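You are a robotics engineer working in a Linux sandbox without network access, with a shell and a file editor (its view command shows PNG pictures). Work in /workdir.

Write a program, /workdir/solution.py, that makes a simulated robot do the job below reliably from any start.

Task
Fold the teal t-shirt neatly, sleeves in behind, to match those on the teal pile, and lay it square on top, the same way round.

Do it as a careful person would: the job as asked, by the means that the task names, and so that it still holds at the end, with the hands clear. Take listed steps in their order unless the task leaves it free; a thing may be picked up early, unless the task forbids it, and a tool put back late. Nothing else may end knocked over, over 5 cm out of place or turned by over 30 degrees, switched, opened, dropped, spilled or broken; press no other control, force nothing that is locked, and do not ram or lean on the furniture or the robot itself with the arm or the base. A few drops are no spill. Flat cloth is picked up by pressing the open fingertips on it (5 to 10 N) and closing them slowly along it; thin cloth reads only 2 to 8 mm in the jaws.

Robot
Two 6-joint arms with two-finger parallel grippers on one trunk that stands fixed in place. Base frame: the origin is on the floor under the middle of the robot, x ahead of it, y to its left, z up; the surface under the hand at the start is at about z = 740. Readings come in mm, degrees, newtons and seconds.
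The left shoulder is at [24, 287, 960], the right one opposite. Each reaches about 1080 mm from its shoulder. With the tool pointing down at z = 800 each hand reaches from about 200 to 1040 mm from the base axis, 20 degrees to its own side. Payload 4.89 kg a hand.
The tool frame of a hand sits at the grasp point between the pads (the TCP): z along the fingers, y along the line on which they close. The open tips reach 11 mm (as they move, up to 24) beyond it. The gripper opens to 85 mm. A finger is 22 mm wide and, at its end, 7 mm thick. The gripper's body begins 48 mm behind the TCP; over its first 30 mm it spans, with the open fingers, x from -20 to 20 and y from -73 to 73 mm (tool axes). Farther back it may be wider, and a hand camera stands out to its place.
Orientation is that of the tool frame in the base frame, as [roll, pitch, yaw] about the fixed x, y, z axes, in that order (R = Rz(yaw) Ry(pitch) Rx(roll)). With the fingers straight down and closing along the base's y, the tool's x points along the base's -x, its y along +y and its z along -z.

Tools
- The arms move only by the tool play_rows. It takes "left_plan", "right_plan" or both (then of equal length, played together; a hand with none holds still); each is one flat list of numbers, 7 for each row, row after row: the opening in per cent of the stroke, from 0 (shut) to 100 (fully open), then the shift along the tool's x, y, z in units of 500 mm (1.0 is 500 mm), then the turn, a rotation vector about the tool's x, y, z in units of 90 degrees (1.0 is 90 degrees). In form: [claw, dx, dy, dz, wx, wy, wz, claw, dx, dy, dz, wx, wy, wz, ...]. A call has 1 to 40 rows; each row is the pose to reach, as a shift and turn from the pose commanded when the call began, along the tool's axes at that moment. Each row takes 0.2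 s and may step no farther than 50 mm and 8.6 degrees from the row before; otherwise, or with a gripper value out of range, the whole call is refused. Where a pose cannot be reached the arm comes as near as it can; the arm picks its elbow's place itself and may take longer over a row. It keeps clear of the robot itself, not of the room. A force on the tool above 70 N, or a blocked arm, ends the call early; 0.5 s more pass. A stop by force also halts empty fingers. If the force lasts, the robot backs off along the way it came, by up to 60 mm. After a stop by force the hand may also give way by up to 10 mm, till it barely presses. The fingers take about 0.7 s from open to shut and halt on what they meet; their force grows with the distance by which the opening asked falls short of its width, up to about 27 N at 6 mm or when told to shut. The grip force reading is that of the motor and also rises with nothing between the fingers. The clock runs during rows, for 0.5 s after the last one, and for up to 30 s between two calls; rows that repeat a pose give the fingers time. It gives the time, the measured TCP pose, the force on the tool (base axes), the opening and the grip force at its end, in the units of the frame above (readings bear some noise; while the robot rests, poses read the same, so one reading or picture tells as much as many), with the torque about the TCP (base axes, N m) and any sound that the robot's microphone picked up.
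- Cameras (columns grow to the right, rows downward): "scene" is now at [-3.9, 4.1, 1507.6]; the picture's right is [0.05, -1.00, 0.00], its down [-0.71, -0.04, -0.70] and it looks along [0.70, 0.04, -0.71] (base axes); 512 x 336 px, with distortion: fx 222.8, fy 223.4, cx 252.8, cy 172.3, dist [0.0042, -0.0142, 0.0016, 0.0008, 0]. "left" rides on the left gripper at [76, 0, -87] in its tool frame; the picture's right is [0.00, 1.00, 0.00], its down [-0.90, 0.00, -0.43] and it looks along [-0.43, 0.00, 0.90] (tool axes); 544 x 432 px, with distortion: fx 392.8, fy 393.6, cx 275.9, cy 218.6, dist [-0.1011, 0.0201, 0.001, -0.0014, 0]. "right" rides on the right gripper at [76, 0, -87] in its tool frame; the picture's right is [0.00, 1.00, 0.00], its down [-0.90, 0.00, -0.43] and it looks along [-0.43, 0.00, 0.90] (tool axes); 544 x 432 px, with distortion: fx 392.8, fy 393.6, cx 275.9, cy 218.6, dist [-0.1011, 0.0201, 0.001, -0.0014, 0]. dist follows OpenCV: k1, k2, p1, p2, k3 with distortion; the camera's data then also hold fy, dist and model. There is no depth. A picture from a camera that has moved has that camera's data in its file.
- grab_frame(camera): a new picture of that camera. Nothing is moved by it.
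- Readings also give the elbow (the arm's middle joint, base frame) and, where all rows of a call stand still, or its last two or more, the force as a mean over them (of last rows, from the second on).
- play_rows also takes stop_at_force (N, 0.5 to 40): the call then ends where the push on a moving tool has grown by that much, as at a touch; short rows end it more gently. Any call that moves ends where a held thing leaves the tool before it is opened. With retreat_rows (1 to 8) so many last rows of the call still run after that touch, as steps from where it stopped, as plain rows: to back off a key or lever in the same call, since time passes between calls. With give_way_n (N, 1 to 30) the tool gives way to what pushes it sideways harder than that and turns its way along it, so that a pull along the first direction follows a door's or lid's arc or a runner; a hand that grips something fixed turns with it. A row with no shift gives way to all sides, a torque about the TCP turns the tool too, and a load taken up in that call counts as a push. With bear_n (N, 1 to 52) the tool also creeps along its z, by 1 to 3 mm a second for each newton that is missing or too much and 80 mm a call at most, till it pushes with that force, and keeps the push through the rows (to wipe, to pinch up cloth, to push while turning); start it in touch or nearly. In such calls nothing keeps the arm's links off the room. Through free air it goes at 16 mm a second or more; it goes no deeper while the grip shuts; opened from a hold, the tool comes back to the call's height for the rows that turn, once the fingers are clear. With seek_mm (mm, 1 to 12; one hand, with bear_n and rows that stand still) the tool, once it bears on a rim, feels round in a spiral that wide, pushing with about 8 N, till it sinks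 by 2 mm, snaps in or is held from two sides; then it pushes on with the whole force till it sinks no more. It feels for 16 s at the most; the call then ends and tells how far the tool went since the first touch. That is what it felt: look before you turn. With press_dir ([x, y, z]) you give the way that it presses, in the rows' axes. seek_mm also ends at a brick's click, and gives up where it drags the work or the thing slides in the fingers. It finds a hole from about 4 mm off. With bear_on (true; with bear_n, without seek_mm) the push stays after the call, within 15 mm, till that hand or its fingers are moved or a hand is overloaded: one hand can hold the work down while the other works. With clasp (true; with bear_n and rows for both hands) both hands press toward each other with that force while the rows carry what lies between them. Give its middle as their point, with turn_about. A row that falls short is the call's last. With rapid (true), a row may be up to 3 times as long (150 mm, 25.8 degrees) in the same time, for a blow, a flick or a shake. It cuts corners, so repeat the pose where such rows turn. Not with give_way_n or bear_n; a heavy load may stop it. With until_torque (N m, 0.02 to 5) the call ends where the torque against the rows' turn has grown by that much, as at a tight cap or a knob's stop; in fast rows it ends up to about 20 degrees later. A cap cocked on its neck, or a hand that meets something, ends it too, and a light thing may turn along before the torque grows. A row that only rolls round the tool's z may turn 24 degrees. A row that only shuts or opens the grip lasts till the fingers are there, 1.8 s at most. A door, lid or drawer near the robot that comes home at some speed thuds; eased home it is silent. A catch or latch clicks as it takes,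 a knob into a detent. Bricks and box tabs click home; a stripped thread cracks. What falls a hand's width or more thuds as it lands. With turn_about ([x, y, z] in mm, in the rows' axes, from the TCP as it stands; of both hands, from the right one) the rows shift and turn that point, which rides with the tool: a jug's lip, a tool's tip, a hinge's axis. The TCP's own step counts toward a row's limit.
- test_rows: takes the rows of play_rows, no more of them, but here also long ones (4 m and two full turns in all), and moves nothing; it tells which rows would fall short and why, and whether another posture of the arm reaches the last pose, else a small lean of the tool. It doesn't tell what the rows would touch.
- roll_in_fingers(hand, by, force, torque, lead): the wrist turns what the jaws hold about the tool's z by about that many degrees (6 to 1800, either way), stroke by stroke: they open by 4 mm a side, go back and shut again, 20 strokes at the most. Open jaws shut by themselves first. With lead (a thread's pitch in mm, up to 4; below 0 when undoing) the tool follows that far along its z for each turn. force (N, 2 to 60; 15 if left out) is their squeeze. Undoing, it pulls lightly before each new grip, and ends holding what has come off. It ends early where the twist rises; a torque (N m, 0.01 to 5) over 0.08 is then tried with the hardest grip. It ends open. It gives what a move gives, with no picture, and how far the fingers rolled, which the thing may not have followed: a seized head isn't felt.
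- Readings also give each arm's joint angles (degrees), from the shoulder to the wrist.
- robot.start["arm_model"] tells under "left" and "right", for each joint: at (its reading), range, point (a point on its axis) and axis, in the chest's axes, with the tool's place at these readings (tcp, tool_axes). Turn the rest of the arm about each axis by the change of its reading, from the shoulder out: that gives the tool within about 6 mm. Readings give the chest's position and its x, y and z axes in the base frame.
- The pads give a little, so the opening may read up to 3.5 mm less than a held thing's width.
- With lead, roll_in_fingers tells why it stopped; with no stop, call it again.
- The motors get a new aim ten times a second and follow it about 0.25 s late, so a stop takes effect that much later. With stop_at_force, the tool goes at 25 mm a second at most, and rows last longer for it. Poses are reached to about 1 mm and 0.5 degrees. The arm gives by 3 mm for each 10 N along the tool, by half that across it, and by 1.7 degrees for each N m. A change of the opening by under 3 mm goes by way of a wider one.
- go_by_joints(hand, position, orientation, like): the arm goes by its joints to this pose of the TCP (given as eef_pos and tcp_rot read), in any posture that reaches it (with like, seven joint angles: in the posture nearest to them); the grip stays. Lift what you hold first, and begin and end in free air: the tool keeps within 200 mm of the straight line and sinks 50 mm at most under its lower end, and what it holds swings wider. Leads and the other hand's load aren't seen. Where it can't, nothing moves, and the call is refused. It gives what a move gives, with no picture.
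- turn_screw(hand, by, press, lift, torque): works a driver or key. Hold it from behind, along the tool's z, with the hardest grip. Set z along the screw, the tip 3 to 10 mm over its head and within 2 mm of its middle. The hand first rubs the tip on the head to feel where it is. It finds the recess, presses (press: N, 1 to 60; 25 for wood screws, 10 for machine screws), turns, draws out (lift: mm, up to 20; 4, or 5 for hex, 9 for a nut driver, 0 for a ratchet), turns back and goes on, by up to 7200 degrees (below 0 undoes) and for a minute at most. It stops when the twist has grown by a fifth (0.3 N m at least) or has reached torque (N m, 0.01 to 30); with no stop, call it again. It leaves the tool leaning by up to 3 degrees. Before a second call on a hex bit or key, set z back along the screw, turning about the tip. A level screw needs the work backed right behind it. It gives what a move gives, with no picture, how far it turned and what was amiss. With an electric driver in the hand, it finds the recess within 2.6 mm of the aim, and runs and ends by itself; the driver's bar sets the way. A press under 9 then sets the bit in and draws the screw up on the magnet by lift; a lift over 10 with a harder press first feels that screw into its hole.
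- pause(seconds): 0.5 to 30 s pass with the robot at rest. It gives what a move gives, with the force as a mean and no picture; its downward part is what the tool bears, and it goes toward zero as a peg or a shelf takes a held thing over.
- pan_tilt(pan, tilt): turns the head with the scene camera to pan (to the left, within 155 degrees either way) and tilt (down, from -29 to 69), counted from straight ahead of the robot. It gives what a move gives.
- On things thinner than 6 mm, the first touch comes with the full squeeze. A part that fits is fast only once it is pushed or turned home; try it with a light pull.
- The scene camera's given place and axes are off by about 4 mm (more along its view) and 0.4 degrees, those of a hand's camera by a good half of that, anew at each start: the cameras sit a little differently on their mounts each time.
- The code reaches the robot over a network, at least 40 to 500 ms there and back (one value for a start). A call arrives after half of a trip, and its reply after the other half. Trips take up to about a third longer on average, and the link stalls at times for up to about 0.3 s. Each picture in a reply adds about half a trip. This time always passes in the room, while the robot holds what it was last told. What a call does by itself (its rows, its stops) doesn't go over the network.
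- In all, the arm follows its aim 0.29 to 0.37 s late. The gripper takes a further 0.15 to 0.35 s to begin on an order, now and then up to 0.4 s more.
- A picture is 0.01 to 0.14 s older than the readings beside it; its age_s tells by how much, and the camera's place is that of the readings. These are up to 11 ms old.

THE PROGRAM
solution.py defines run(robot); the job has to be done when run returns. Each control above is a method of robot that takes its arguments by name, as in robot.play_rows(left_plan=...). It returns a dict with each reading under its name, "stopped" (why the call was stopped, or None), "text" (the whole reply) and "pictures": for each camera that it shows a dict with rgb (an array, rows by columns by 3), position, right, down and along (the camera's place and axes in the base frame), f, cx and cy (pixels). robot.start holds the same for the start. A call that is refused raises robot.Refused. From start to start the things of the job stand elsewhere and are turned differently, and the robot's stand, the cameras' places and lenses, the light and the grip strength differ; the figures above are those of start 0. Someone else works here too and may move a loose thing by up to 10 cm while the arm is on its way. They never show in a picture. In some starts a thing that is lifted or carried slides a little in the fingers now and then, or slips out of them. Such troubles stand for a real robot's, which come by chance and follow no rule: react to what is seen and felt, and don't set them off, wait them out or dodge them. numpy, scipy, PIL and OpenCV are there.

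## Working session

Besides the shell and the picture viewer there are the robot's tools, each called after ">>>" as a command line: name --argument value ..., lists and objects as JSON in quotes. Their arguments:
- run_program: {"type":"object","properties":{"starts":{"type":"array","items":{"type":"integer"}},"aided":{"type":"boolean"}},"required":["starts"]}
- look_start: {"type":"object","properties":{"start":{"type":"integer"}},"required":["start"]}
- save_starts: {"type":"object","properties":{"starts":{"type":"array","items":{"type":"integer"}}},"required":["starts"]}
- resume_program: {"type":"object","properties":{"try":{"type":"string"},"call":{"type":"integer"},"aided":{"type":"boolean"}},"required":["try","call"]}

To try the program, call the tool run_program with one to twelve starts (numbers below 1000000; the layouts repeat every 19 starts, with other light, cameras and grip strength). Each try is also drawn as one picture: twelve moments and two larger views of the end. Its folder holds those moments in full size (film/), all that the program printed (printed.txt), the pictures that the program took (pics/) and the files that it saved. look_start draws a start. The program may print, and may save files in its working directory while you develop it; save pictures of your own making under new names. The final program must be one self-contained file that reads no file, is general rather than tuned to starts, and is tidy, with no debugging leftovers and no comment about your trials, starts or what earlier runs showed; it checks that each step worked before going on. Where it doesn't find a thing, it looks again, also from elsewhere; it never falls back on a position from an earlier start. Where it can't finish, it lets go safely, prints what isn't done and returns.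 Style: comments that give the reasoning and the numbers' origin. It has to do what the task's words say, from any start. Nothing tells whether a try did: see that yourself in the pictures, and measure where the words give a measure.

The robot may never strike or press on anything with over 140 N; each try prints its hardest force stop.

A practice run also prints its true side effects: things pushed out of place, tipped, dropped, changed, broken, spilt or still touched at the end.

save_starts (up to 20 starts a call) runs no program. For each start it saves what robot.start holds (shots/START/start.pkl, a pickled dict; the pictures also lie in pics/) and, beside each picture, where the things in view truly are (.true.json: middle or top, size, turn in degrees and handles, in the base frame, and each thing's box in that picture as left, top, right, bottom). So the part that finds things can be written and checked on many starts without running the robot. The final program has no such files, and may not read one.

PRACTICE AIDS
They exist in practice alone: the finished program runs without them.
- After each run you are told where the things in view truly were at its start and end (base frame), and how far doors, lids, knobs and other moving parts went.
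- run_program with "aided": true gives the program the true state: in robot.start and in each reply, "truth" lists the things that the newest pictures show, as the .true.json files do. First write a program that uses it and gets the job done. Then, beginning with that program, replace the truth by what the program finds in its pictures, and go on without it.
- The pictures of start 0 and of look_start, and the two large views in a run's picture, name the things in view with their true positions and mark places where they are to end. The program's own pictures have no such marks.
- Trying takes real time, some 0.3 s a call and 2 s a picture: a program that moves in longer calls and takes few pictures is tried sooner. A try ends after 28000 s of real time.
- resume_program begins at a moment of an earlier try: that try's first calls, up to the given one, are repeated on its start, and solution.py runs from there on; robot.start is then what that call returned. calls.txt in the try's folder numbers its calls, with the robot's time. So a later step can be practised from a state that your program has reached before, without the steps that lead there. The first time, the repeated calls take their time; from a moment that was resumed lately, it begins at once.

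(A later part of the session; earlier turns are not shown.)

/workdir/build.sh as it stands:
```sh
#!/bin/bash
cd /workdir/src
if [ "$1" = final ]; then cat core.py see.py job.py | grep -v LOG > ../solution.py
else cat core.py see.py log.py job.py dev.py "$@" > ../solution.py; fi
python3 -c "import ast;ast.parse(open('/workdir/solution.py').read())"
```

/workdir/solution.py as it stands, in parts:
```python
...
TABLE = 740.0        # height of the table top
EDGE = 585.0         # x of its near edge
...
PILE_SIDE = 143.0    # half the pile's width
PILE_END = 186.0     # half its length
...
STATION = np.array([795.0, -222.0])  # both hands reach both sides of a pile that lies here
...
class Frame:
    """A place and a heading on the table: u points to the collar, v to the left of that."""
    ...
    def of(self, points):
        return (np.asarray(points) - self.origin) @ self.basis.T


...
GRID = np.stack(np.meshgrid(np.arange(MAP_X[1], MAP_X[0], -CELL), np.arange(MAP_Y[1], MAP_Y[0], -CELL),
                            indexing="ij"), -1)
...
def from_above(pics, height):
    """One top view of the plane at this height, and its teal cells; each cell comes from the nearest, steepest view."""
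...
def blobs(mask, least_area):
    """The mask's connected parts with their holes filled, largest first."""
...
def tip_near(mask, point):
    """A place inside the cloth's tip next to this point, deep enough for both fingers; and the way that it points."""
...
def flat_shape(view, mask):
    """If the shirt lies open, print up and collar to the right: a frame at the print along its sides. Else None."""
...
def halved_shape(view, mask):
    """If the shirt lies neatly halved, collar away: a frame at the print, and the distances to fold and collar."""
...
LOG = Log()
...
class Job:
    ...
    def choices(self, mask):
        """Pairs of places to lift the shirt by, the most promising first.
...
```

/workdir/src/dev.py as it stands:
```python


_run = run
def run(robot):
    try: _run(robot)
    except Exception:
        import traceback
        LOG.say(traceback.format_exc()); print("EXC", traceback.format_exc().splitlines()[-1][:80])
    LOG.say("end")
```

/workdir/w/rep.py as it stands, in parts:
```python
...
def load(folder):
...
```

```bash
cd /workdir; cat runs/013_start37/log.txt | cut -c1-220 | head -80; python3 -c "
import pickle
o,t=pickle.load(open('runs/013_start37/d007_look.pkl','rb')); print([p.keys() for p in o]); print(t)"; grep -n "def survey" -A22 w/sol_013.py
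```

```text
[3 t=4 r=6]    true [[751.0, -179.0, 742.0], [794.0, -222.0, 742.0], [949.0, -29.0, 786.0], [811.0, -86.0, 767.0]] neck [845.0, 141.0, 767.0] open 0.24 top 817.0 box [[878.0, 204.0, 752.0], [828.0, 213.0, 760.0], [788.0,
[3 t=4 r=6] pile (array([ 829.8, -485.8]), 2.0)
[7 t=6 r=16]    true [[751.0, -179.0, 742.0], [794.0, -222.0, 742.0], [949.0, -29.0, 786.0], [811.0, -86.0, 767.0]] neck [845.0, 141.0, 767.0] open 0.24 top 817.0 box [[878.0, 204.0, 752.0], [828.0, 213.0, 760.0], [788.0
[7 t=6 r=16] shape None
[7 t=6 r=16] pinch {'left': array([849.9, 198.8, 760.2, -83.8,   0. ,  -0. ]), 'right': array([ 898.7, -247.5,  760.2,  -79.1,   -0. ,    0. ])}
[8 t=12 r=65]    true pile ([831.0, -481.0, 769.0], -88.0)
[8 t=12 r=65]    true pile ([849.0, -487.0, 749.0], -91.0)
[9 t=17 r=337]   shut [(array([848.9, 199.8, 748. ]), 7.6, 17.7), (array([ 898.9, -246.5,  749.1]), 4.5, 42.7)]
[11 t=25 r=750] stopped: stopped in row 2 (left hand): the force on the tool changed by as much as was asked; the commanded pose now li
[11 t=25 r=750]   taut 536 [(array([-0.4, -4.2, -2. ]), 7.4, 16.3), (array([ 0.7,  2.6, -0.5]), 4.5, 43.0)]
[12 t=25 r=767]    true [[847.0, -41.0, 1087.0], [840.0, -28.0, 1242.0], [784.0, 417.0, 1065.0], [804.0, 462.0, 1057.0]] neck [807.0, 425.0, 1334.0] open 0.13 top 1379.0 box [[827.0, 489.0, 1358.0], [749.0, 503.0, 1298.0
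[12 t=25 r=767]   hang 324.0 584.0 0.0
[13 t=31 r=1048]   let go [(array([628. , 461.3, 776.3]), 6.7, 15.2), (array([629.9, -62.9, 774.6]), 3.9, 42.6)]
[17 t=37 r=1202]    true [[887.0, -42.0, 742.0], [712.0, -7.0, 755.0], [849.0, 432.0, 741.0], [876.0, 479.0, 741.0]] neck [604.0, 412.0, 749.0] open 0.44 top 806.0 box [[898.0, 492.0, 750.0], [599.0, 504.0, 741.0], [606.
[17 t=37 r=1202] shape None
[17 t=37 r=1202] pinch {'left': array([609.4, 477.5, 760.2, 103.4,   0. ,  -0. ]), 'right': array([862. , -30.8, 760.2, -37.7,   0. ,  -0. ])}
[19 t=48 r=1478]   shut [(array([612.9, 478.5, 748.7]), 3.7, 42.9), (array([860.1, -31.4, 746.4]), 3.8, 26.7)]
[21 t=58 r=1971] stopped: stopped in row 4 (right hand): the force on the tool changed by as much as was asked; the commanded pose now l
[21 t=58 r=1971]   taut 765 [(array([ 0.6, -3.4,  0.1]), 3.7, 42.9), (array([-0.4,  3.9, -1. ]), 3.6, 26.0)]
[22 t=58 r=1995]    true [[824.0, -208.0, 1355.0], [816.0, 57.0, 990.0], [851.0, 570.0, 1123.0], [871.0, 259.0, 1070.0]] neck [827.0, 529.0, 1334.0] open 0.15 top 1369.0 box [[826.0, 605.0, 1354.0], [817.0, 599.0, 1349.0
[22 t=58 r=1995]   hang 360.0 624.0 0.0
[23 t=65 r=2274]   let go [(array([631.9, 581.5, 773.9]), 3.2, 43.0), (array([ 630.6, -179.7,  773.6]), 3.6, 25.5)]
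[27 t=70 r=2348]    true [[631.0, -199.0, 750.0], [954.0, 46.0, 742.0], [854.0, 560.0, 741.0], [911.0, 252.0, 746.0]] neck [643.0, 505.0, 752.0] open 0.58 top 774.0 box [[878.0, 549.0, 743.0], [586.0, 568.0, 745.0], [622
[27 t=70 r=2348] shape None
[27 t=70 r=2348] pinch {'left': array([951. ,  49.4, 762.4, -23. ,  14.7,  -6.3]), 'right': array([ 627.9, -179.1,  760.2, -110.8,    0. ,    0. ])}
[29 t=81 r=2569]   shut [(array([956.3,  49.6, 748.8]), 3.9, 12.6), (array([ 630.7, -177.8,  746. ]), 4.6, 7.7)]
[30 t=83 r=2652]   again [('left', 3.3, 43.3), ('right', 3.6, 43.3)]
[32 t=90 r=2971] stopped: stopped in row 2 (left hand): the force on the tool changed by as much as was asked; the commanded pose now li
[32 t=90 r=2971]   taut 448 [(array([ 0.3, -2.3, -0.2]), 3.3, 42.7), (array([-0.1,  2.3, -1.4]), 3.6, 42.7)]
[33 t=90 r=2989]    true [[829.0, -237.0, 1384.0], [828.0, 224.0, 1369.0], [835.0, 233.0, 831.0], [758.0, -204.0, 838.0]] neck [767.0, 33.0, 742.0] open 0.11 top 1391.0 box [[821.0, 270.0, 841.0], [785.0, 286.0, 837.0], 
[33 t=90 r=2989]   hang 644.0 444.0 0.45
[37 t=102 r=3479]    true [[393.0, 63.0, 435.0], [375.0, 223.0, 821.0], [808.0, 258.0, 769.0], [660.0, -171.0, 741.0]] neck [874.0, -1.0, 744.0] open 0.56 top 842.0 box [[808.0, 258.0, 769.0], [358.0, 234.0, 820.0], [580
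[37 t=102 r=3479] pinch {'right': array([812.2, 205.6, 762.9,  20. ,  22.6,   8.2])}
[39 t=112 r=3800]   shut [(array([818.8, 210.9, 752.1]), 4.3, 42.3)]
[41 t=122 r=4162] stopped: stopped in row 2 (left hand): the force on the tool changed by as much as was asked; the commanded pose now li
[41 t=122 r=4162]   taut 530 [(array([ 0. , -2.5, -0.4]), 3.1, 43.2), (array([ 0.4,  2.3, -0.4]), 4.0, 42.2)]
[42 t=122 r=4178]    true [[741.0, 330.0, 937.0], [824.0, 390.0, 1351.0], [850.0, -137.0, 1354.0], [802.0, -26.0, 774.0]] neck [821.0, -192.0, 1114.0] open 0.1 top 1385.0 box [[826.0, 402.0, 1352.0], [745.0, 383.0, 926.0
[42 t=122 r=4178]   hang 596.0 600.0 0.0
[43 t=129 r=4487]   let go [(array([567.5, 385.5, 773.8]), 2.9, 42.7), (array([ 567.4, -136.5,  775.3]), 4.0, 43.5)]
[47 t=134 r=4629]    true [[915.0, 336.0, 751.0], [569.0, 413.0, 661.0], [563.0, -97.0, 580.0], [813.0, -10.0, 741.0]] neck [778.0, -195.0, 742.0] open 0.67 top 783.0 box [[939.0, 396.0, 741.0], [560.0, 421.0, 659.0], [5
[47 t=134 r=4629] shape {'frame': (array([763.4,  31.7]), 274), 'top': 234.4, 'hem': 381.0, 'left': 212.35, 'right': -175.56, 'width': 387.91, 'rough': 7.92, 'taper': 0.07}
[47 t=134 r=4629]   hem line [-163.0, -156.0] -0.7712427554411444 [756.5 136.5]
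[47 t=134 r=4629] pinch {'left': array([938.2, 150.9, 760.9,   4.5,   4. ,   0.3]), 'right': array([604. , 124.4, 760.2,   4.5,   0. ,   0. ])}
[49 t=144 r=4862]   shut [(array([938.2, 147.2, 747.2]), 4.1, 14.0), (array([602.6, 125.1, 746.4]), 5.5, 7.2)]
[50 t=146 r=4912]   again [('right', 3.2, 43.1)]
[51 t=148 r=4945]   again [('left', 3.1, 42.9)]
[52 t=155 r=5095]    true pile ([1367.0, -26.0, 1189.0], 42.0)
[53 t=160 r=5214]   let go [(array([628.1, 406.3, 768.2]), 3.1, 42.9), (array([629.8,  59.9, 768. ]), 3.2, 42.5)]
[58 t=167 r=5261]    true [[929.0, 403.0, 744.0], [849.0, 1.0, 748.0], [856.0, -2.0, 745.0], [848.0, 476.0, 765.0]] neck [950.0, 231.0, 742.0] open 0.47 top 795.0 box [[932.0, 416.0, 742.0], [626.0, 456.0, 746.0], [622.0
[58 t=167 r=5261] half {'frame': (array([706.6, 223.6]), -2), 'top': 236.0, 'fold': 104.62, 'rough': 3.37, 'width': 456.0}
[60 t=172 r=5266]    true [[929.0, 403.0, 744.0], [849.0, 1.0, 748.0], [856.0, -2.0, 745.0], [848.0, 476.0, 765.0]] neck [950.0, 231.0, 742.0] open 0.47 top 795.0 box [[932.0, 416.0, 742.0], [626.0, 456.0, 746.0], [622.0
[60 t=172 r=5266] pile (array([ 829.8, -486.1]), 1.9)
[61 t=177 r=5271]    true pile ([831.0, -481.0, 769.0], -88.0)
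[62 t=182 r=5283]    true pile ([799.0, -218.0, 767.0], -88.0)
[62 t=182 r=5283]    true pile ([817.0, -224.0, 749.0], -91.0)
[63 t=184 r=5286]    true pile ([798.0, -217.0, 769.0], -88.0)
[63 t=184 r=5286]    true pile ([816.0, -223.0, 749.0], -91.0)
[65 t=187 r=5291]    true [[929.0, 403.0, 744.0], [849.0, 1.0, 748.0], [856.0, -2.0, 745.0], [848.0, 476.0, 765.0]] neck [950.0, 231.0, 742.0] open 0.47 top 795.0 box [[932.0, 416.0, 742.0], [626.0, 456.0, 746.0], [622.0
[65 t=187 r=5291] pile (array([ 796.7, -221.8]), 1.6)
[69 t=190 r=5298]    true [[929.0, 403.0, 744.0], [849.0, 1.0, 748.0], [856.0, -2.0, 745.0], [848.0, 476.0, 765.0]] neck [950.0, 231.0, 742.0] open 0.47 top 795.0 box [[932.0, 416.0, 742.0], [626.0, 456.0, 746.0], [622.0
[69 t=190 r=5298] half {'frame': (array([706.4, 223.8]), -2), 'top': 238.0, 'fold': 104.49, 'rough': 4.56, 'width': 459.0}
[69 t=190 r=5298] pinch {'left': array([622.6,  92.1, 763. ,  -1.6,  12. ,  -0.3]), 'right': array([883.7,  84.9, 763.6,  -1.6,  20. ,  -0.6])}
[71 t=201 r=5386]   shut [(array([626.9,  93.6, 749.5]), 3.3, 43.1), (array([890.7,  87.6, 751.7]), 6.3, 25.9)]
[73 t=205 r=5465]    true [[938.0, -5.0, 744.0], [916.0, -112.0, 928.0], [882.0, -147.0, 836.0], [847.0, 74.0, 753.0]] neck [967.0, -101.0, 880.0] open 0.19 top 1036.0 box [[833.0, 92.0, 743.0], [625.0, 21.0, 752.0], [67
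[74 t=210 r=5550]   let go [(array([ 658.1, -352.1,  807.5]), 3.3, 43.0), (array([ 925.9, -343.9,  806.9]), 5.9, 25.6)]
[77 t=218 r=5602]    true [[937.0, -35.0, 744.0], [921.0, -277.0, 789.0], [882.0, -199.0, 780.0], [838.0, 39.0, 746.0]] neck [974.0, -208.0, 781.0] open 0.37 top 817.0 box [[938.0, -23.0, 745.0], [617.0, -31.0, 754.0], [
[77 t=218 r=5602]   top 0.39 1.0 [-63.2 -17.6] {'left': np.float64(9912.5), 'right': np.float64(0.0), 'ends': np.float64(0.0)}
[77 t=218 r=5602] pinch {'left': array([ 643.8, -109.6,  800.1,    1.6,    0. ,    0. ]), 'right': array([ 910.4, -102.2,  800.9,    1.6,    4. ,    0.1])}
[79 t=229 r=5779]   shut [(array([ 646. , -109.2,  787.7]), 4.7, 42.3), (array([ 913. , -104.5,  787.5]), 4.0, 13.6)]
[80 t=231 r=5894]   again [('right', 3.3, 42.8)]
[82 t=234 r=6108]    true [[811.0, -159.0, 784.0], [922.0, -277.0, 791.0], [882.0, -199.0, 780.0], [796.0, -189.0, 797.0]] neck [971.0, -294.0, 896.0] open 0.17 top 991.0 box [[872.0, -191.0, 782.0], [619.0, -245.0, 917.
[83 t=238 r=6265]   let go [(array([ 642.9, -101.9,  808.6]), 4.3, 42.7), (array([915.6, -94.3, 805. ]), 3.3, 43.2)]
[86 t=244 r=6356]    true [[810.0, -158.0, 783.0], [921.0, -277.0, 790.0], [882.0, -199.0, 780.0], [798.0, -188.0, 784.0]] neck [969.0, -187.0, 781.0] open 0.29 top 830.0 box [[935.0, -86.0, 796.0], [619.0, -97.0, 807.0]
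[86 t=244 r=6357]   top 0.37 1.0 [-59.4  -1.7] {'left': np.float64(0.0), 'right': np.float64(0.0), 'ends': np.float64(0.0)}
[88 t=256 r=6529]    true pile ([828.0, -482.0, 769.0], -87.0)
[88 t=256 r=6529]    true pile ([845.0, -483.0, 749.0], -89.0)
[88 t=256 r=6529]   pushed [ 810.8 -335.5  736.8] [-0.1  1.3  2. ]
[91 t=262 r=6541]    true [[840.0, -427.0, 783.0], [952.0, -545.0, 790.0], [912.0, -468.0, 780.0], [828.0, -458.0, 784.0]] neck [1000.0, -456.0, 781.0] open 0.29 top 830.0 box [[964.0, -355.0, 796.0], [647.0, -369.0, 807
[91 t=262 r=6541]   top 0.4 1.0 [-62.6  -8.5] {'left': np.float64(0.0), 'right': np.float64(0.0), 'ends': np.float64(0.0)}
[92 t=262 r=6543] end
[dict_keys(['position', 'right', 'down', 'along', 'f', 'cx', 'cy', 'fy', 'dist', 'model', 'age_s', 'rgb', 'free', 'teal']), dict_keys(['position', 'right', 'down', 'along', 'f', 'cx', 'cy', 'fy', 'dist', 'model', 'age_s', 'rgb', 'free', 'teal']), dict_keys(['position', 'right', 'down', 'along', 'f', 'cx', 'cy', 'fy', 'dist', 'model', 'age_s', 'rgb', 'free', 'teal'])]
{'name': 'teal t-shirt', 'centre': [863.0, -32.0, 761.0], 'corners': [[878.0, 204.0, 752.0], [828.0, 213.0, 760.0], [788.0, -240.0, 758.0], [930.0, -253.0, 742.0]], 'top_z': 817.0, 'own_corners': [[751.0, -179.0, 742.0], [794.0, -222.0, 742.0], [949.0, -29.0, 786.0], [811.0, -86.0, 767.0]], 'lies_open': 0.24, 'neck': [845.0, 141.0, 767.0]}
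729:    def survey(self, cameras=("left", "right", "scene"), height=TABLE + 8, tag="look"):
730-        """A top view, and the loose shirt in it."""
731-        pics = [self.arms.picture(camera) for camera in cameras]
732-        self.view, cloth, _ = from_above(pics, height)
733-        LOG.keep(tag, pics); LOG.true()
734-        u, v = np.moveaxis(self.pile.of(GRID), -1, 0)
735-        cloth &= (GRID[..., 0] > EDGE - 15) & ~((np.abs(u) < 235) & (v < 158))
736-        found = blobs(cloth, 25000)
737-        if not found:
738-            LOG.image("none", self.view)
739-            raise Setback("the shirt is not in view")
740-        return found[0]
741-
742-    def look_over(self, xy, height):
743-        """The right camera's top view of a place, and its teal cells."""
744-        self.arms.plan().grip(85).to(self.over(xy)).play()
745-        pic = self.arms.picture("right")
746-        LOG.keep("over", [pic]); LOG.true()
747-        self.view, cloth, _ = from_above([pic], height)
748-        return cloth
749-
750-    def find_pile(self):
751-        """Look at the bare pile from above, and from other places if it does not show."""
```

```bash
cd /workdir; cat > w/regress.py <<'EOF'
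import sys,os,re,glob,pickle,numpy as np
from multiprocessing import Pool
os.makedirs('/tmp/reg_start0',exist_ok=True); os.chdir('/tmp/reg_start0')
exec(open('/workdir/solution.py').read())
LOG.say=lambda *a:None
def one(d):
    out=[]
    log=open(d+'/log.txt').read().split('\n')
    m=re.search(r'pile \(array\(\[\s*([-\d.]+),\s*([-\d.]+)\s*\]\), ([-\d.]+)\)','\n'.join(log))
    pile=Frame([float(m[1]),float(m[2])],float(m[3]))
    tags=[re.match(r'v\d+_(\w+)',os.path.basename(f))[1] for f in sorted(glob.glob(d+'/v*.png'))]
    tags=[t for t in tags if t in('ends','corner','hem','flat')]
    job=Job.__new__(Job); job.pile=pile; job.held=[]
    for i,f in enumerate(sorted(glob.glob(d+'/d*_look.pkl'))):
        n=int(os.path.basename(f)[1:4]); pics,t=pickle.load(open(f,'rb'))
        lg=[l for l in log if 'let go' in l and int(l[1:].split()[0])<n]
        if lg: job.held=[np.array([float(a),float(b)]) for a,b in re.findall(r'array\(\[\s*([-\d.]+)\s*,\s*([-\d.]+)\s*,',lg[-1])]
        here=[l for l in log if l.startswith(f'[{n} ')]
        ishalf=any('] half' in l for l in here)
        view,cloth=from_above(pics,TABLE+(12 if ishalf else 8))
        if ishalf and any('true pile' in l and int(l[1:].split()[0])<n and '-2' in l and int(l[1:].split()[0])>n-9 for l in log): pl=Frame(STATION,pile.yaw)
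        else: pl=pile
        u,v=np.moveaxis(pl.of(GRID),-1,0)
        cloth&=(GRID[...,0]>EDGE-15)&~((np.abs(u)<PILE_END+50)&(v<PILE_SIDE+15))
        b=blobs(cloth,25000)
        if not b: out.append(f'{d[-7:]} {n} none'); continue
        mask=b[0]
        if ishalf:
            s=halved_shape(view,mask); out.append(f'{d[-7:]} {n} half new={s and (s[0].origin.round(),round(s[0].yaw),round(s[1]),s[2])} | '+[l for l in here if '] half' in l][0][20:150]); continue
        fr=flat_shape(view,mask)
        if fr: new=f'flat {fr.origin.round()} {fr.yaw:.1f}'
        else:
            kind,ends=next(job.choices(mask)); new=kind+' '+str([tip_near(mask,e)[0].round().tolist() for e in sorted(ends,key=lambda e:-e[1])])
        p=[l for l in here if 'pinch' in l]
        old=str([[round(float(a)),round(float(b))] for a,b in re.findall(r'array\(\[\s*([-\d.]+)\s*,\s*([-\d.]+)\s*,',p[0])]) if p else ''
        sh=[l for l in here if 'shape {' in l]
        out.append(f'{d[-7:]} {n} new={new} | old={tags[i] if i<len(tags) else None} {old} {sh[0][sh[0].find("frame")+8:][:35] if sh else ""}')
    return out
with Pool(8) as P:
    for o in P.map(one,sorted(glob.glob('/workdir/runs/013_start*'))): print('\n'.join(o))
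EOF
nproc; time python3 w/regress.py
```

```text
2
start36 7 new=ends [[883.0, 103.0], [878.0, -339.0]] | old=ends [[884, 103], [886, -338]] 
start36 17 new=corner [[620.0, 445.0], [871.0, -36.0]] | old=corner [[620, 445], [870, -36]] 
start36 27 new=hem [[978.0, 91.0], [618.0, -73.0]] | old=hem [[981, 90], [618, -73]] 
start36 47 new=flat [778.  -9.] 270.8 | old=flat [[962, 97], [602, 94]] (array([778. ,  -9.5]), 271), 'top'
start36 57 half new=(array([715., 223.]), 1, 111, np.float64(239.0)) | lf {'frame': (array([715., 223.]), 1), 'top': 239.0, 'fold': 111.1, 'rough': 1.55, 'width': 439.0}
start36 68 half new=(array([715., 223.]), 1, 111, np.float64(238.0)) | lf {'frame': (array([714.7, 222.8]), 1), 'top': 238.0, 'fold': 110.59, 'rough': 2.18, 'width': 438.0}
start36 105 new=ends [[695.0, 517.0], [842.0, 129.0]] | old=None  
start37 7 new=ends [[850.0, 199.0], [896.0, -248.0]] | old=ends [[850, 199], [899, -248]] 
start37 17 new=corner [[609.0, 478.0], [862.0, -31.0]] | old=corner [[609, 478], [862, -31]] 
start37 27 new=hem [[946.0, 51.0], [624.0, -178.0]] | old=hem [[951, 49], [628, -179]] 
start37 47 new=flat [763.  32.] 273.8 | old=flat [[938, 151], [604, 124]] (array([763.4,  31.7]), 274), 'top'
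start37 58 half new=(array([707., 224.]), -2, 105, np.float64(236.0)) | lf {'frame': (array([706.6, 223.6]), -2), 'top': 236.0, 'fold': 104.62, 'rough': 3.37, 'width': 456.0}
start37 69 half new=(array([706., 224.]), -2, 104, np.float64(238.0)) | lf {'frame': (array([706.4, 223.8]), -2), 'top': 238.0, 'fold': 104.49, 'rough': 4.56, 'width': 459.0}
start38 7 new=ends [[831.0, 179.0], [907.0, -260.0]] | old=ends [[832, 179], [910, -259]] 
start38 18 new=corner [[605.0, 485.0], [865.0, -31.0]] | old=corner [[605, 485], [865, -31]] 
start38 29 new=hem [[952.0, 69.0], [621.0, -140.0]] | old=hem [[957, 68], [620, -140]] 
start38 50 new=flat [776.  59.] 267.6 | old=None  (array([776.2,  58.8]), 268), 'top'
start39 7 new=ends [[805.0, 189.0], [835.0, -256.0]] | old=ends [[804, 189], [838, -255]] 
start39 17 new=corner [[612.0, 458.0], [863.0, -34.0]] | old=corner [[612, 458], [863, -34]] 
start39 28 new=hem [[970.0, 91.0], [624.0, -84.0]] | old=hem [[973, 90], [625, -84]] 
start39 49 new=flat [768.   7.] 271.7 | old=flat [[948, 135], [601, 92]] (array([768.1,   7.4]), 272), 'top'
start39 59 half new=(array([713., 211.]), -1, 109, np.float64(240.0)) | lf {'frame': (array([713.3, 211. ]), -1), 'top': 240.0, 'fold': 109.24, 'rough': 5.37, 'width': 458.0}
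start39 70 half new=(array([713., 211.]), -1, 109, np.float64(240.0)) | lf {'frame': (array([713.3, 210.9]), -1), 'top': 240.0, 'fold': 109.02, 'rough': 5.16, 'width': 458.0}
start40 7 new=ends [[759.0, 72.0], [872.0, -356.0]] | old=ends [[758, 72], [870, -356]] 
start40 18 new=corner [[627.0, 466.0], [850.0, -48.0]] | old=corner [[628, 466], [850, -48]] 
start40 29 new=hem [[976.0, 72.0], [612.0, -72.0]] | old=hem [[979, 71], [611, -72]] 
start40 50 new=flat [740.  14.] 272.5 | old=flat [[916, 120], [604, 117]] (array([740.3,  13.6]), 273), 'top'
start40 60 half new=(array([711., 222.]), 2, 101, np.float64(248.0)) | lf {'frame': (array([710.5, 221.6]), 2), 'top': 248.0, 'fold': 100.89, 'rough': 1.41, 'width': 456.0}
start40 71 half new=(array([710., 222.]), 2, 100, np.float64(249.0)) | lf {'frame': (array([710.4, 222.2]), 2), 'top': 249.0, 'fold': 100.47, 'rough': 1.85, 'width': 455.0}
start41 7 new=ends [[890.0, 122.0], [738.0, -300.0]] | old=ends [[891, 122], [739, -300]] 
start41 18 new=corner [[619.0, 451.0], [868.0, -26.0]] | old=corner [[619, 451], [868, -26]] 
start41 29 new=hem [[963.0, 84.0], [627.0, -77.0]] | old=hem [[967, 82], [626, -77]] 
start41 50 new=flat [799.   8.] 270.5 | old=flat [[960, 130], [619, 93]] (array([798.9,   7.7]), 271), 'top'
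start41 60 half new=None | lf {'frame': (array([753.9, 190.5]), 0), 'top': 220.0, 'fold': 137.74, 'rough': 8.26, 'width': 446.0}
start41 64 new=ends [[857.0, 431.0], [794.0, -38.0]] | old=None  
start42 7 new=ends [[737.0, 208.0], [868.0, -213.0]] | old=ends [[737, 208], [868, -213]] 
start42 17 new=corner [[593.0, 463.0], [868.0, -34.0]] | old=corner [[593, 463], [868, -34]] 
start42 28 new=hem [[940.0, 62.0], [619.0, -131.0]] | old=hem [[945, 61], [619, -131]] 
start42 49 new=flat [724.  38.] 274.0 | old=None  (array([724.1,  38. ]), 274), 'top'
start43 7 new=ends [[920.0, 196.0], [781.0, -229.0]] | old=ends [[920, 197], [781, -229]] 
start43 18 new=corner [[619.0, 457.0], [872.0, -35.0]] | old=corner [[619, 457], [872, -35]] 
start43 29 new=hem [[975.0, 79.0], [625.0, -91.0]] | old=hem [[978, 78], [625, -91]] 
start43 48 new=flat [748.  34.] 275.3 | old=flat [[918, 143], [602, 136]] (array([748.1,  34.1]), 275), 'top'
start43 58 half new=(array([717., 224.]), 1, 110, np.float64(243.0)) | lf {'frame': (array([716.9, 224. ]), 1), 'top': 243.0, 'fold': 109.92, 'rough': 3.16, 'width': 434.0}
start43 69 half new=(array([717., 224.]), 1, 110, np.float64(244.0)) | lf {'frame': (array([716.9, 223.8]), 1), 'top': 244.0, 'fold': 109.69, 'rough': 4.24, 'width': 434.0}
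start43 106 new=ends [[782.0, 486.0], [761.0, 87.0]] | old=None  
start44 7 new=ends [[786.0, 200.0], [894.0, -234.0]] | old=ends [[786, 200], [898, -232]] 
start44 17 new=corner [[619.0, 448.0], [863.0, -39.0]] | old=corner [[619, 448], [863, -39]] 
start44 27 new=hem [[975.0, 99.0], [624.0, -69.0]] | old=hem [[978, 98], [624, -69]] 
start44 47 new=flat [776. -15.] 270.8 | old=flat [[960, 112], [606, 70]] (array([775.9, -14.8]), 271), 'top'
start44 57 half new=(array([712., 213.]), -2, 107, np.float64(239.0)) | lf {'frame': (array([711.5, 212.9]), -2), 'top': 239.0, 'fold': 106.87, 'rough': 2.08, 'width': 473.0}
start44 68 half new=(array([712., 213.]), -2, 107, np.float64(238.0)) | lf {'frame': (array([711.9, 212.9]), -2), 'top': 238.0, 'fold': 107.02, 'rough': 2.16, 'width': 473.0}
start45 7 new=ends [[849.0, 219.0], [759.0, -222.0]] | old=ends [[849, 219], [760, -222]] 
start45 18 new=corner [[632.0, 464.0], [861.0, -30.0]] | old=corner [[632, 464], [861, -30]] 
start45 29 new=hem [[959.0, 48.0], [620.0, -99.0]] | old=hem [[961, 46], [624, -100]] 
start45 50 new=flat [758.  40.] 274.2 | old=flat [[931, 161], [603, 132]] (array([757.6,  40.2]), 274), 'top'
start45 60 half new=(array([712., 222.]), -1, 104, np.float64(243.0)) | lf {'frame': (array([712.4, 222.3]), -1), 'top': 243.0, 'fold': 103.74, 'rough': 1.75, 'width': 451.0}
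start45 71 half new=(array([713., 223.]), -1, 104, np.float64(244.0)) | lf {'frame': (array([712.6, 222.7]), -1), 'top': 244.0, 'fold': 104.26, 'rough': 1.89, 'width': 451.0}
start46 7 new=ends [[786.0, 216.0], [780.0, -229.0]] | old=ends [[786, 216], [784, -229]] 
start46 17 new=corner [[626.0, 466.0], [871.0, -41.0]] | old=corner [[626, 466], [871, -41]] 
start46 28 new=hem [[979.0, 47.0], [627.0, -110.0]] | old=hem [[980, 46], [627, -110]] 
start46 48 new=flat [738.  15.] 271.1 | old=flat [[918, 116], [603, 123]] (array([738.2,  15.1]), 271), 'top'
start46 59 half new=(array([714., 223.]), 0, 106, np.float64(246.0)) | lf {'frame': (array([714.4, 223.4]), 0), 'top': 246.0, 'fold': 105.52, 'rough': 4.57, 'width': 463.0}
start46 70 half new=(array([715., 223.]), 1, 105, np.float64(245.0)) | lf {'frame': (array([714.5, 223. ]), 1), 'top': 245.0, 'fold': 105.38, 'rough': 5.34, 'width': 463.0}
start47 7 new=ends [[769.0, 184.0], [807.0, -268.0]] | old=ends [[768, 184], [806, -268]] 
start47 18 new=corner [[611.0, 500.0], [866.0, -32.0]] | old=corner [[611, 500], [866, -32]] 
start47 29 new=hem [[954.0, 65.0], [625.0, -182.0]] | old=hem [[959, 65], [625, -182]] 
start47 49 new=flat [755.  22.] 271.5 | old=flat [[934, 137], [604, 119]] (array([754.6,  22.1]), 272), 'top'
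start47 58 half new=(array([712., 226.]), 0, 107, np.float64(237.0)) | lf {'frame': (array([712.3, 226.5]), 0), 'top': 237.0, 'fold': 106.83, 'rough': 2.25, 'width': 462.0}
start47 69 half new=(array([712., 226.]), 0, 107, np.float64(235.0)) | lf {'frame': (array([712.5, 226.2]), 0), 'top': 235.0, 'fold': 107.43, 'rough': 2.02, 'width': 465.0}
real	0m4.564s
user	0m7.331s
sys	0m1.365s
```

```bash
cd /workdir; grep -q PATIENCE src/dev.py || echo "PATIENCE = 215.0" >> src/dev.py; ./build.sh; cp solution.py w/sol_014.py; python3 w/dry.py 1 && tail -5 /tmp/dry_start1/log.txt | cut -c1-200; grep -c '!!' /tmp/dry_start1/log.txt
```

```text
cpu 1.5
[54 t=202 r=2]       6 gap/span/roll/low/wall/lean [448. 752.  94. 738.  49.  14.]
[55 t=204 r=2]       12 gap/span/roll/low/wall/lean [ 449.  756.   86.  896. -117.   13.]
[56 t=207 r=2]   pushed [ 814.8 -584. ] [ 815. -584.]
[56 t=207 r=2]       1 gap/span/roll/low/wall/lean [ 464.  756.   25.  902. -117.    0.]
[57 t=208 r=2] end
5
```

>>> run_program --starts '[48,49,50,51,52,53,54,55,56,57,58,59]'

```text
start 48: the program ran to its end; ended at 241 s after 94 calls; force stops 0; side effects: none; picture: runs/014_start48/film.png
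truly, at the start (base frame, mm): teal t-shirt middle [813.0, -34.0, 761.0], its own corners (two of the hem, then the upper outer ends) [[747.0, -206.0, 742.0], [800.0, -235.0, 742.0], [894.0, -7.0, 786.0], [778.0, -100.0, 767.0]], the middle of its top edge [746.0, 127.0, 767.0], 24% lying open; folded teal t-shirt middle [836.0, -480.0, 769.0], turned -87.0 degrees; folded teal t-shirt middle [852.0, -484.0, 749.0], turned -90.0 degrees
truly, at the end (base frame, mm): teal t-shirt middle [816.0, -488.0, 794.0], its own corners (two of the hem, then the upper outer ends) [[925.0, -462.0, 788.0], [938.0, -550.0, 796.0], [880.0, -474.0, 781.0], [865.0, -383.0, 803.0]], the middle of its top edge [1007.0, -463.0, 781.0], 31% lying open

start 49: the program ran to its end; ended at 248 s after 92 calls; force stops 0; side effects: none; picture: runs/014_start49/film.png
truly, at the start (base frame, mm): teal t-shirt middle [785.0, -76.0, 761.0], its own corners (two of the hem, then the upper outer ends) [[677.0, -226.0, 742.0], [721.0, -268.0, 742.0], [870.0, -71.0, 786.0], [734.0, -132.0, 767.0]], the middle of its top edge [761.0, 97.0, 767.0], 24% lying open
truly, at the end (base frame, mm): teal t-shirt middle [796.0, -514.0, 794.0], its own corners (two of the hem, then the upper outer ends) [[751.0, -364.0, 742.0], [746.0, -405.0, 781.0], [946.0, -525.0, 780.0], [804.0, -460.0, 807.0]], the middle of its top edge [1010.0, -464.0, 781.0], 31% lying open

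start 50: the program ran to its end; ended at 206 s after 86 calls; force stops 0; side effects: none; picture: runs/014_start50/film.png
truly, at the start (base frame, mm): teal t-shirt middle [859.0, -134.0, 761.0], its own corners (two of the hem, then the upper outer ends) [[750.0, -283.0, 742.0], [793.0, -325.0, 742.0], [945.0, -130.0, 786.0], [808.0, -189.0, 767.0]], the middle of its top edge [838.0, 39.0, 767.0], 24% lying open; folded teal t-shirt middle [868.0, -576.0, 769.0], turned -91.0 degrees; folded teal t-shirt middle [885.0, -585.0, 749.0], turned -93.0 degrees
truly, at the end (base frame, mm): teal t-shirt middle [847.0, -555.0, 779.0], its own corners (two of the hem, then the upper outer ends) [[935.0, -306.0, 742.0], [987.0, -686.0, 781.0], [853.0, -586.0, 795.0], [960.0, -305.0, 749.0]], the middle of its top edge [1035.0, -652.0, 781.0], 41% lying open
Not done: the print does not lie smooth on the pile.

start 51: the program ran to its end; ended at 244 s after 94 calls; force stops 0; side effects: none; picture: runs/014_start51/film.png
truly, at the start (base frame, mm): teal t-shirt middle [859.0, -30.0, 761.0], its own corners (two of the hem, then the upper outer ends) [[743.0, -174.0, 742.0], [784.0, -218.0, 742.0], [945.0, -30.0, 786.0], [805.0, -83.0, 767.0]], the middle of its top edge [846.0, 143.0, 767.0], 24% lying open; folded teal t-shirt middle [889.0, -475.0, 769.0], turned -89.0 degrees; folded teal t-shirt middle [907.0, -481.0, 749.0], turned -91.0 degrees
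truly, at the end (base frame, mm): teal t-shirt middle [850.0, -498.0, 795.0], its own corners (two of the hem, then the upper outer ends) [[801.0, -379.0, 781.0], [1003.0, -574.0, 783.0], [920.0, -507.0, 798.0], [877.0, -458.0, 785.0]], the middle of its top edge [1041.0, -459.0, 781.0], 29% lying open

start 52: the program ran to its end; ended at 276 s after 94 calls; force stops 0; side effects: none; picture: runs/014_start52/film.png
truly, at the start (base frame, mm): teal t-shirt middle [802.0, -149.0, 761.0], its own corners (two of the hem, then the upper outer ends) [[719.0, -314.0, 742.0], [768.0, -348.0, 742.0], [886.0, -131.0, 786.0], [760.0, -212.0, 767.0]], the middle of its top edge [752.0, 18.0, 767.0], 24% lying open; folded teal t-shirt middle [831.0, -580.0, 769.0], turned -85.0 degrees; folded teal t-shirt middle [848.0, -582.0, 749.0], turned -88.0 degrees
truly, at the end (base frame, mm): teal t-shirt middle [830.0, -602.0, 791.0], its own corners (two of the hem, then the upper outer ends) [[972.0, -552.0, 781.0], [955.0, -708.0, 783.0], [894.0, -582.0, 780.0], [866.0, -594.0, 785.0]], the middle of its top edge [1007.0, -556.0, 781.0], 30% lying open

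start 53: the program ran to its end; ended at 235 s after 96 calls; force stops 0; side effects: none; picture: runs/014_start53/film.png
truly, at the start (base frame, mm): teal t-shirt middle [806.0, -31.0, 761.0], its own corners (two of the hem, then the upper outer ends) [[724.0, -196.0, 742.0], [774.0, -230.0, 742.0], [890.0, -12.0, 786.0], [765.0, -94.0, 767.0]], the middle of its top edge [755.0, 135.0, 767.0], 24% lying open; folded teal t-shirt middle [864.0, -470.0, 769.0], turned -93.0 degrees; folded teal t-shirt middle [881.0, -482.0, 749.0], turned -95.0 degrees
truly, at the end (base frame, mm): teal t-shirt middle [837.0, -485.0, 793.0], its own corners (two of the hem, then the upper outer ends) [[985.0, -446.0, 781.0], [966.0, -559.0, 781.0], [904.0, -466.0, 780.0], [897.0, -476.0, 792.0]], the middle of its top edge [1022.0, -475.0, 781.0], 30% lying open

start 54: the program ran to its end; ended at 237 s after 92 calls; force stops 0; side effects: none; picture: runs/014_start54/film.png
truly, at the start (base frame, mm): teal t-shirt middle [767.0, -61.0, 761.0], its own corners (two of the hem, then the upper outer ends) [[673.0, -219.0, 742.0], [720.0, -257.0, 742.0], [852.0, -48.0, 786.0], [721.0, -121.0, 767.0]], the middle of its top edge [729.0, 109.0, 767.0], 24% lying open; folded teal t-shirt middle [795.0, -537.0, 769.0], turned -90.0 degrees; folded teal t-shirt middle [813.0, -545.0, 749.0], turned -92.0 degrees
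truly, at the end (base frame, mm): teal t-shirt middle [771.0, -547.0, 796.0], its own corners (two of the hem, then the upper outer ends) [[860.0, -512.0, 785.0], [880.0, -588.0, 786.0], [830.0, -507.0, 792.0], [851.0, -494.0, 787.0]], the middle of its top edge [983.0, -548.0, 781.0], 30% lying open

start 55: the program ran to its end; ended at 251 s after 96 calls; force stops 0; side effects: none; picture: runs/014_start55/film.png
truly, at the start (base frame, mm): teal t-shirt middle [869.0, -128.0, 761.0], its own corners (two of the hem, then the upper outer ends) [[741.0, -260.0, 742.0], [778.0, -308.0, 742.0], [954.0, -135.0, 786.0], [810.0, -175.0, 767.0]], the middle of its top edge [871.0, 47.0, 767.0], 24% lying open; folded teal t-shirt middle [799.0, -585.0, 769.0], turned -88.0 degrees; folded teal t-shirt middle [817.0, -590.0, 749.0], turned -91.0 degrees
truly, at the end (base frame, mm): teal t-shirt middle [783.0, -610.0, 793.0], its own corners (two of the hem, then the upper outer ends) [[788.0, -549.0, 784.0], [910.0, -665.0, 781.0], [858.0, -580.0, 780.0], [817.0, -616.0, 792.0]], the middle of its top edge [967.0, -573.0, 781.0], 30% lying open

start 56: the program ran to its end; ended at 247 s after 95 calls; force stops 0; side effects: none; picture: runs/014_start56/film.png
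truly, at the start (base frame, mm): teal t-shirt middle [863.0, -32.0, 761.0], its own corners (two of the hem, then the upper outer ends) [[751.0, -179.0, 742.0], [794.0, -222.0, 742.0], [949.0, -29.0, 786.0], [811.0, -86.0, 767.0]], the middle of its top edge [845.0, 141.0, 767.0], 24% lying open; folded teal t-shirt middle [831.0, -481.0, 769.0], turned -88.0 degrees; folded teal t-shirt middle [849.0, -487.0, 749.0], turned -91.0 degrees
truly, at the end (base frame, mm): teal t-shirt middle [734.0, 150.0, 747.0], its own corners (two of the hem, then the upper outer ends) [[916.0, 404.0, 741.0], [626.0, 573.0, 759.0], [870.0, 121.0, 761.0], [843.0, -133.0, 741.0]], the middle of its top edge [630.0, -146.0, 754.0], 60% lying open
Starting over: the left hand holds no cloth.
Not done: the shirt does not open out.

start 57: the program ran to its end; ended at 260 s after 95 calls; force stops 0; side effects: none; picture: runs/014_start57/film.png
truly, at the start (base frame, mm): teal t-shirt middle [858.0, -53.0, 761.0], its own corners (two of the hem, then the upper outer ends) [[750.0, -203.0, 742.0], [793.0, -244.0, 742.0], [943.0, -48.0, 786.0], [806.0, -109.0, 767.0]], the middle of its top edge [834.0, 120.0, 767.0], 24% lying open; folded teal t-shirt middle [861.0, -474.0, 769.0], turned -93.0 degrees; folded teal t-shirt middle [878.0, -487.0, 749.0], turned -96.0 degrees
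truly, at the end (base frame, mm): teal t-shirt middle [796.0, -454.0, 794.0], its own corners (two of the hem, then the upper outer ends) [[713.0, -299.0, 770.0], [733.0, -304.0, 742.0], [856.0, -434.0, 780.0], [908.0, -513.0, 784.0]], the middle of its top edge [1021.0, -491.0, 781.0], 31% lying open

start 58: the program ran to its end; ended at 248 s after 92 calls; force stops 0; side effects: none; picture: runs/014_start58/film.png
truly, at the start (base frame, mm): teal t-shirt middle [810.0, -39.0, 761.0], its own corners (two of the hem, then the upper outer ends) [[691.0, -181.0, 742.0], [732.0, -225.0, 742.0], [895.0, -40.0, 786.0], [755.0, -91.0, 767.0]], the middle of its top edge [799.0, 135.0, 767.0], 24% lying open; folded teal t-shirt middle [862.0, -488.0, 769.0], turned -88.0 degrees; folded teal t-shirt middle [880.0, -494.0, 749.0], turned -91.0 degrees
truly, at the end (base frame, mm): teal t-shirt middle [683.0, 130.0, 749.0], its own corners (two of the hem, then the upper outer ends) [[905.0, 231.0, 742.0], [619.0, 564.0, 748.0], [921.0, 159.0, 745.0], [635.0, -222.0, 749.0]], the middle of its top edge [662.0, -106.0, 765.0], 45% lying open
Starting over: a move was stopped: stopped in row 12 (right hand): the held thing left the tool; the commanded pose is now the measured one.
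Not done: the shirt does not open out.

start 59: the program ran to its end; ended at 260 s after 94 calls; force stops 0; side effects: none; picture: runs/014_start59/film.png
truly, at the start (base frame, mm): teal t-shirt middle [799.0, -152.0, 761.0], its own corners (two of the hem, then the upper outer ends) [[705.0, -310.0, 742.0], [752.0, -348.0, 742.0], [884.0, -139.0, 786.0], [753.0, -212.0, 767.0]], the middle of its top edge [761.0, 18.0, 767.0], 24% lying open; folded teal t-shirt middle [815.0, -584.0, 769.0], turned -91.0 degrees; folded teal t-shirt middle [832.0, -593.0, 749.0], turned -93.0 degrees
truly, at the end (base frame, mm): teal t-shirt middle [809.0, -591.0, 792.0], its own corners (two of the hem, then the upper outer ends) [[943.0, -559.0, 781.0], [935.0, -653.0, 781.0], [850.0, -566.0, 783.0], [871.0, -556.0, 780.0]], the middle of its top edge [999.0, -577.0, 781.0], 30% lying open
```

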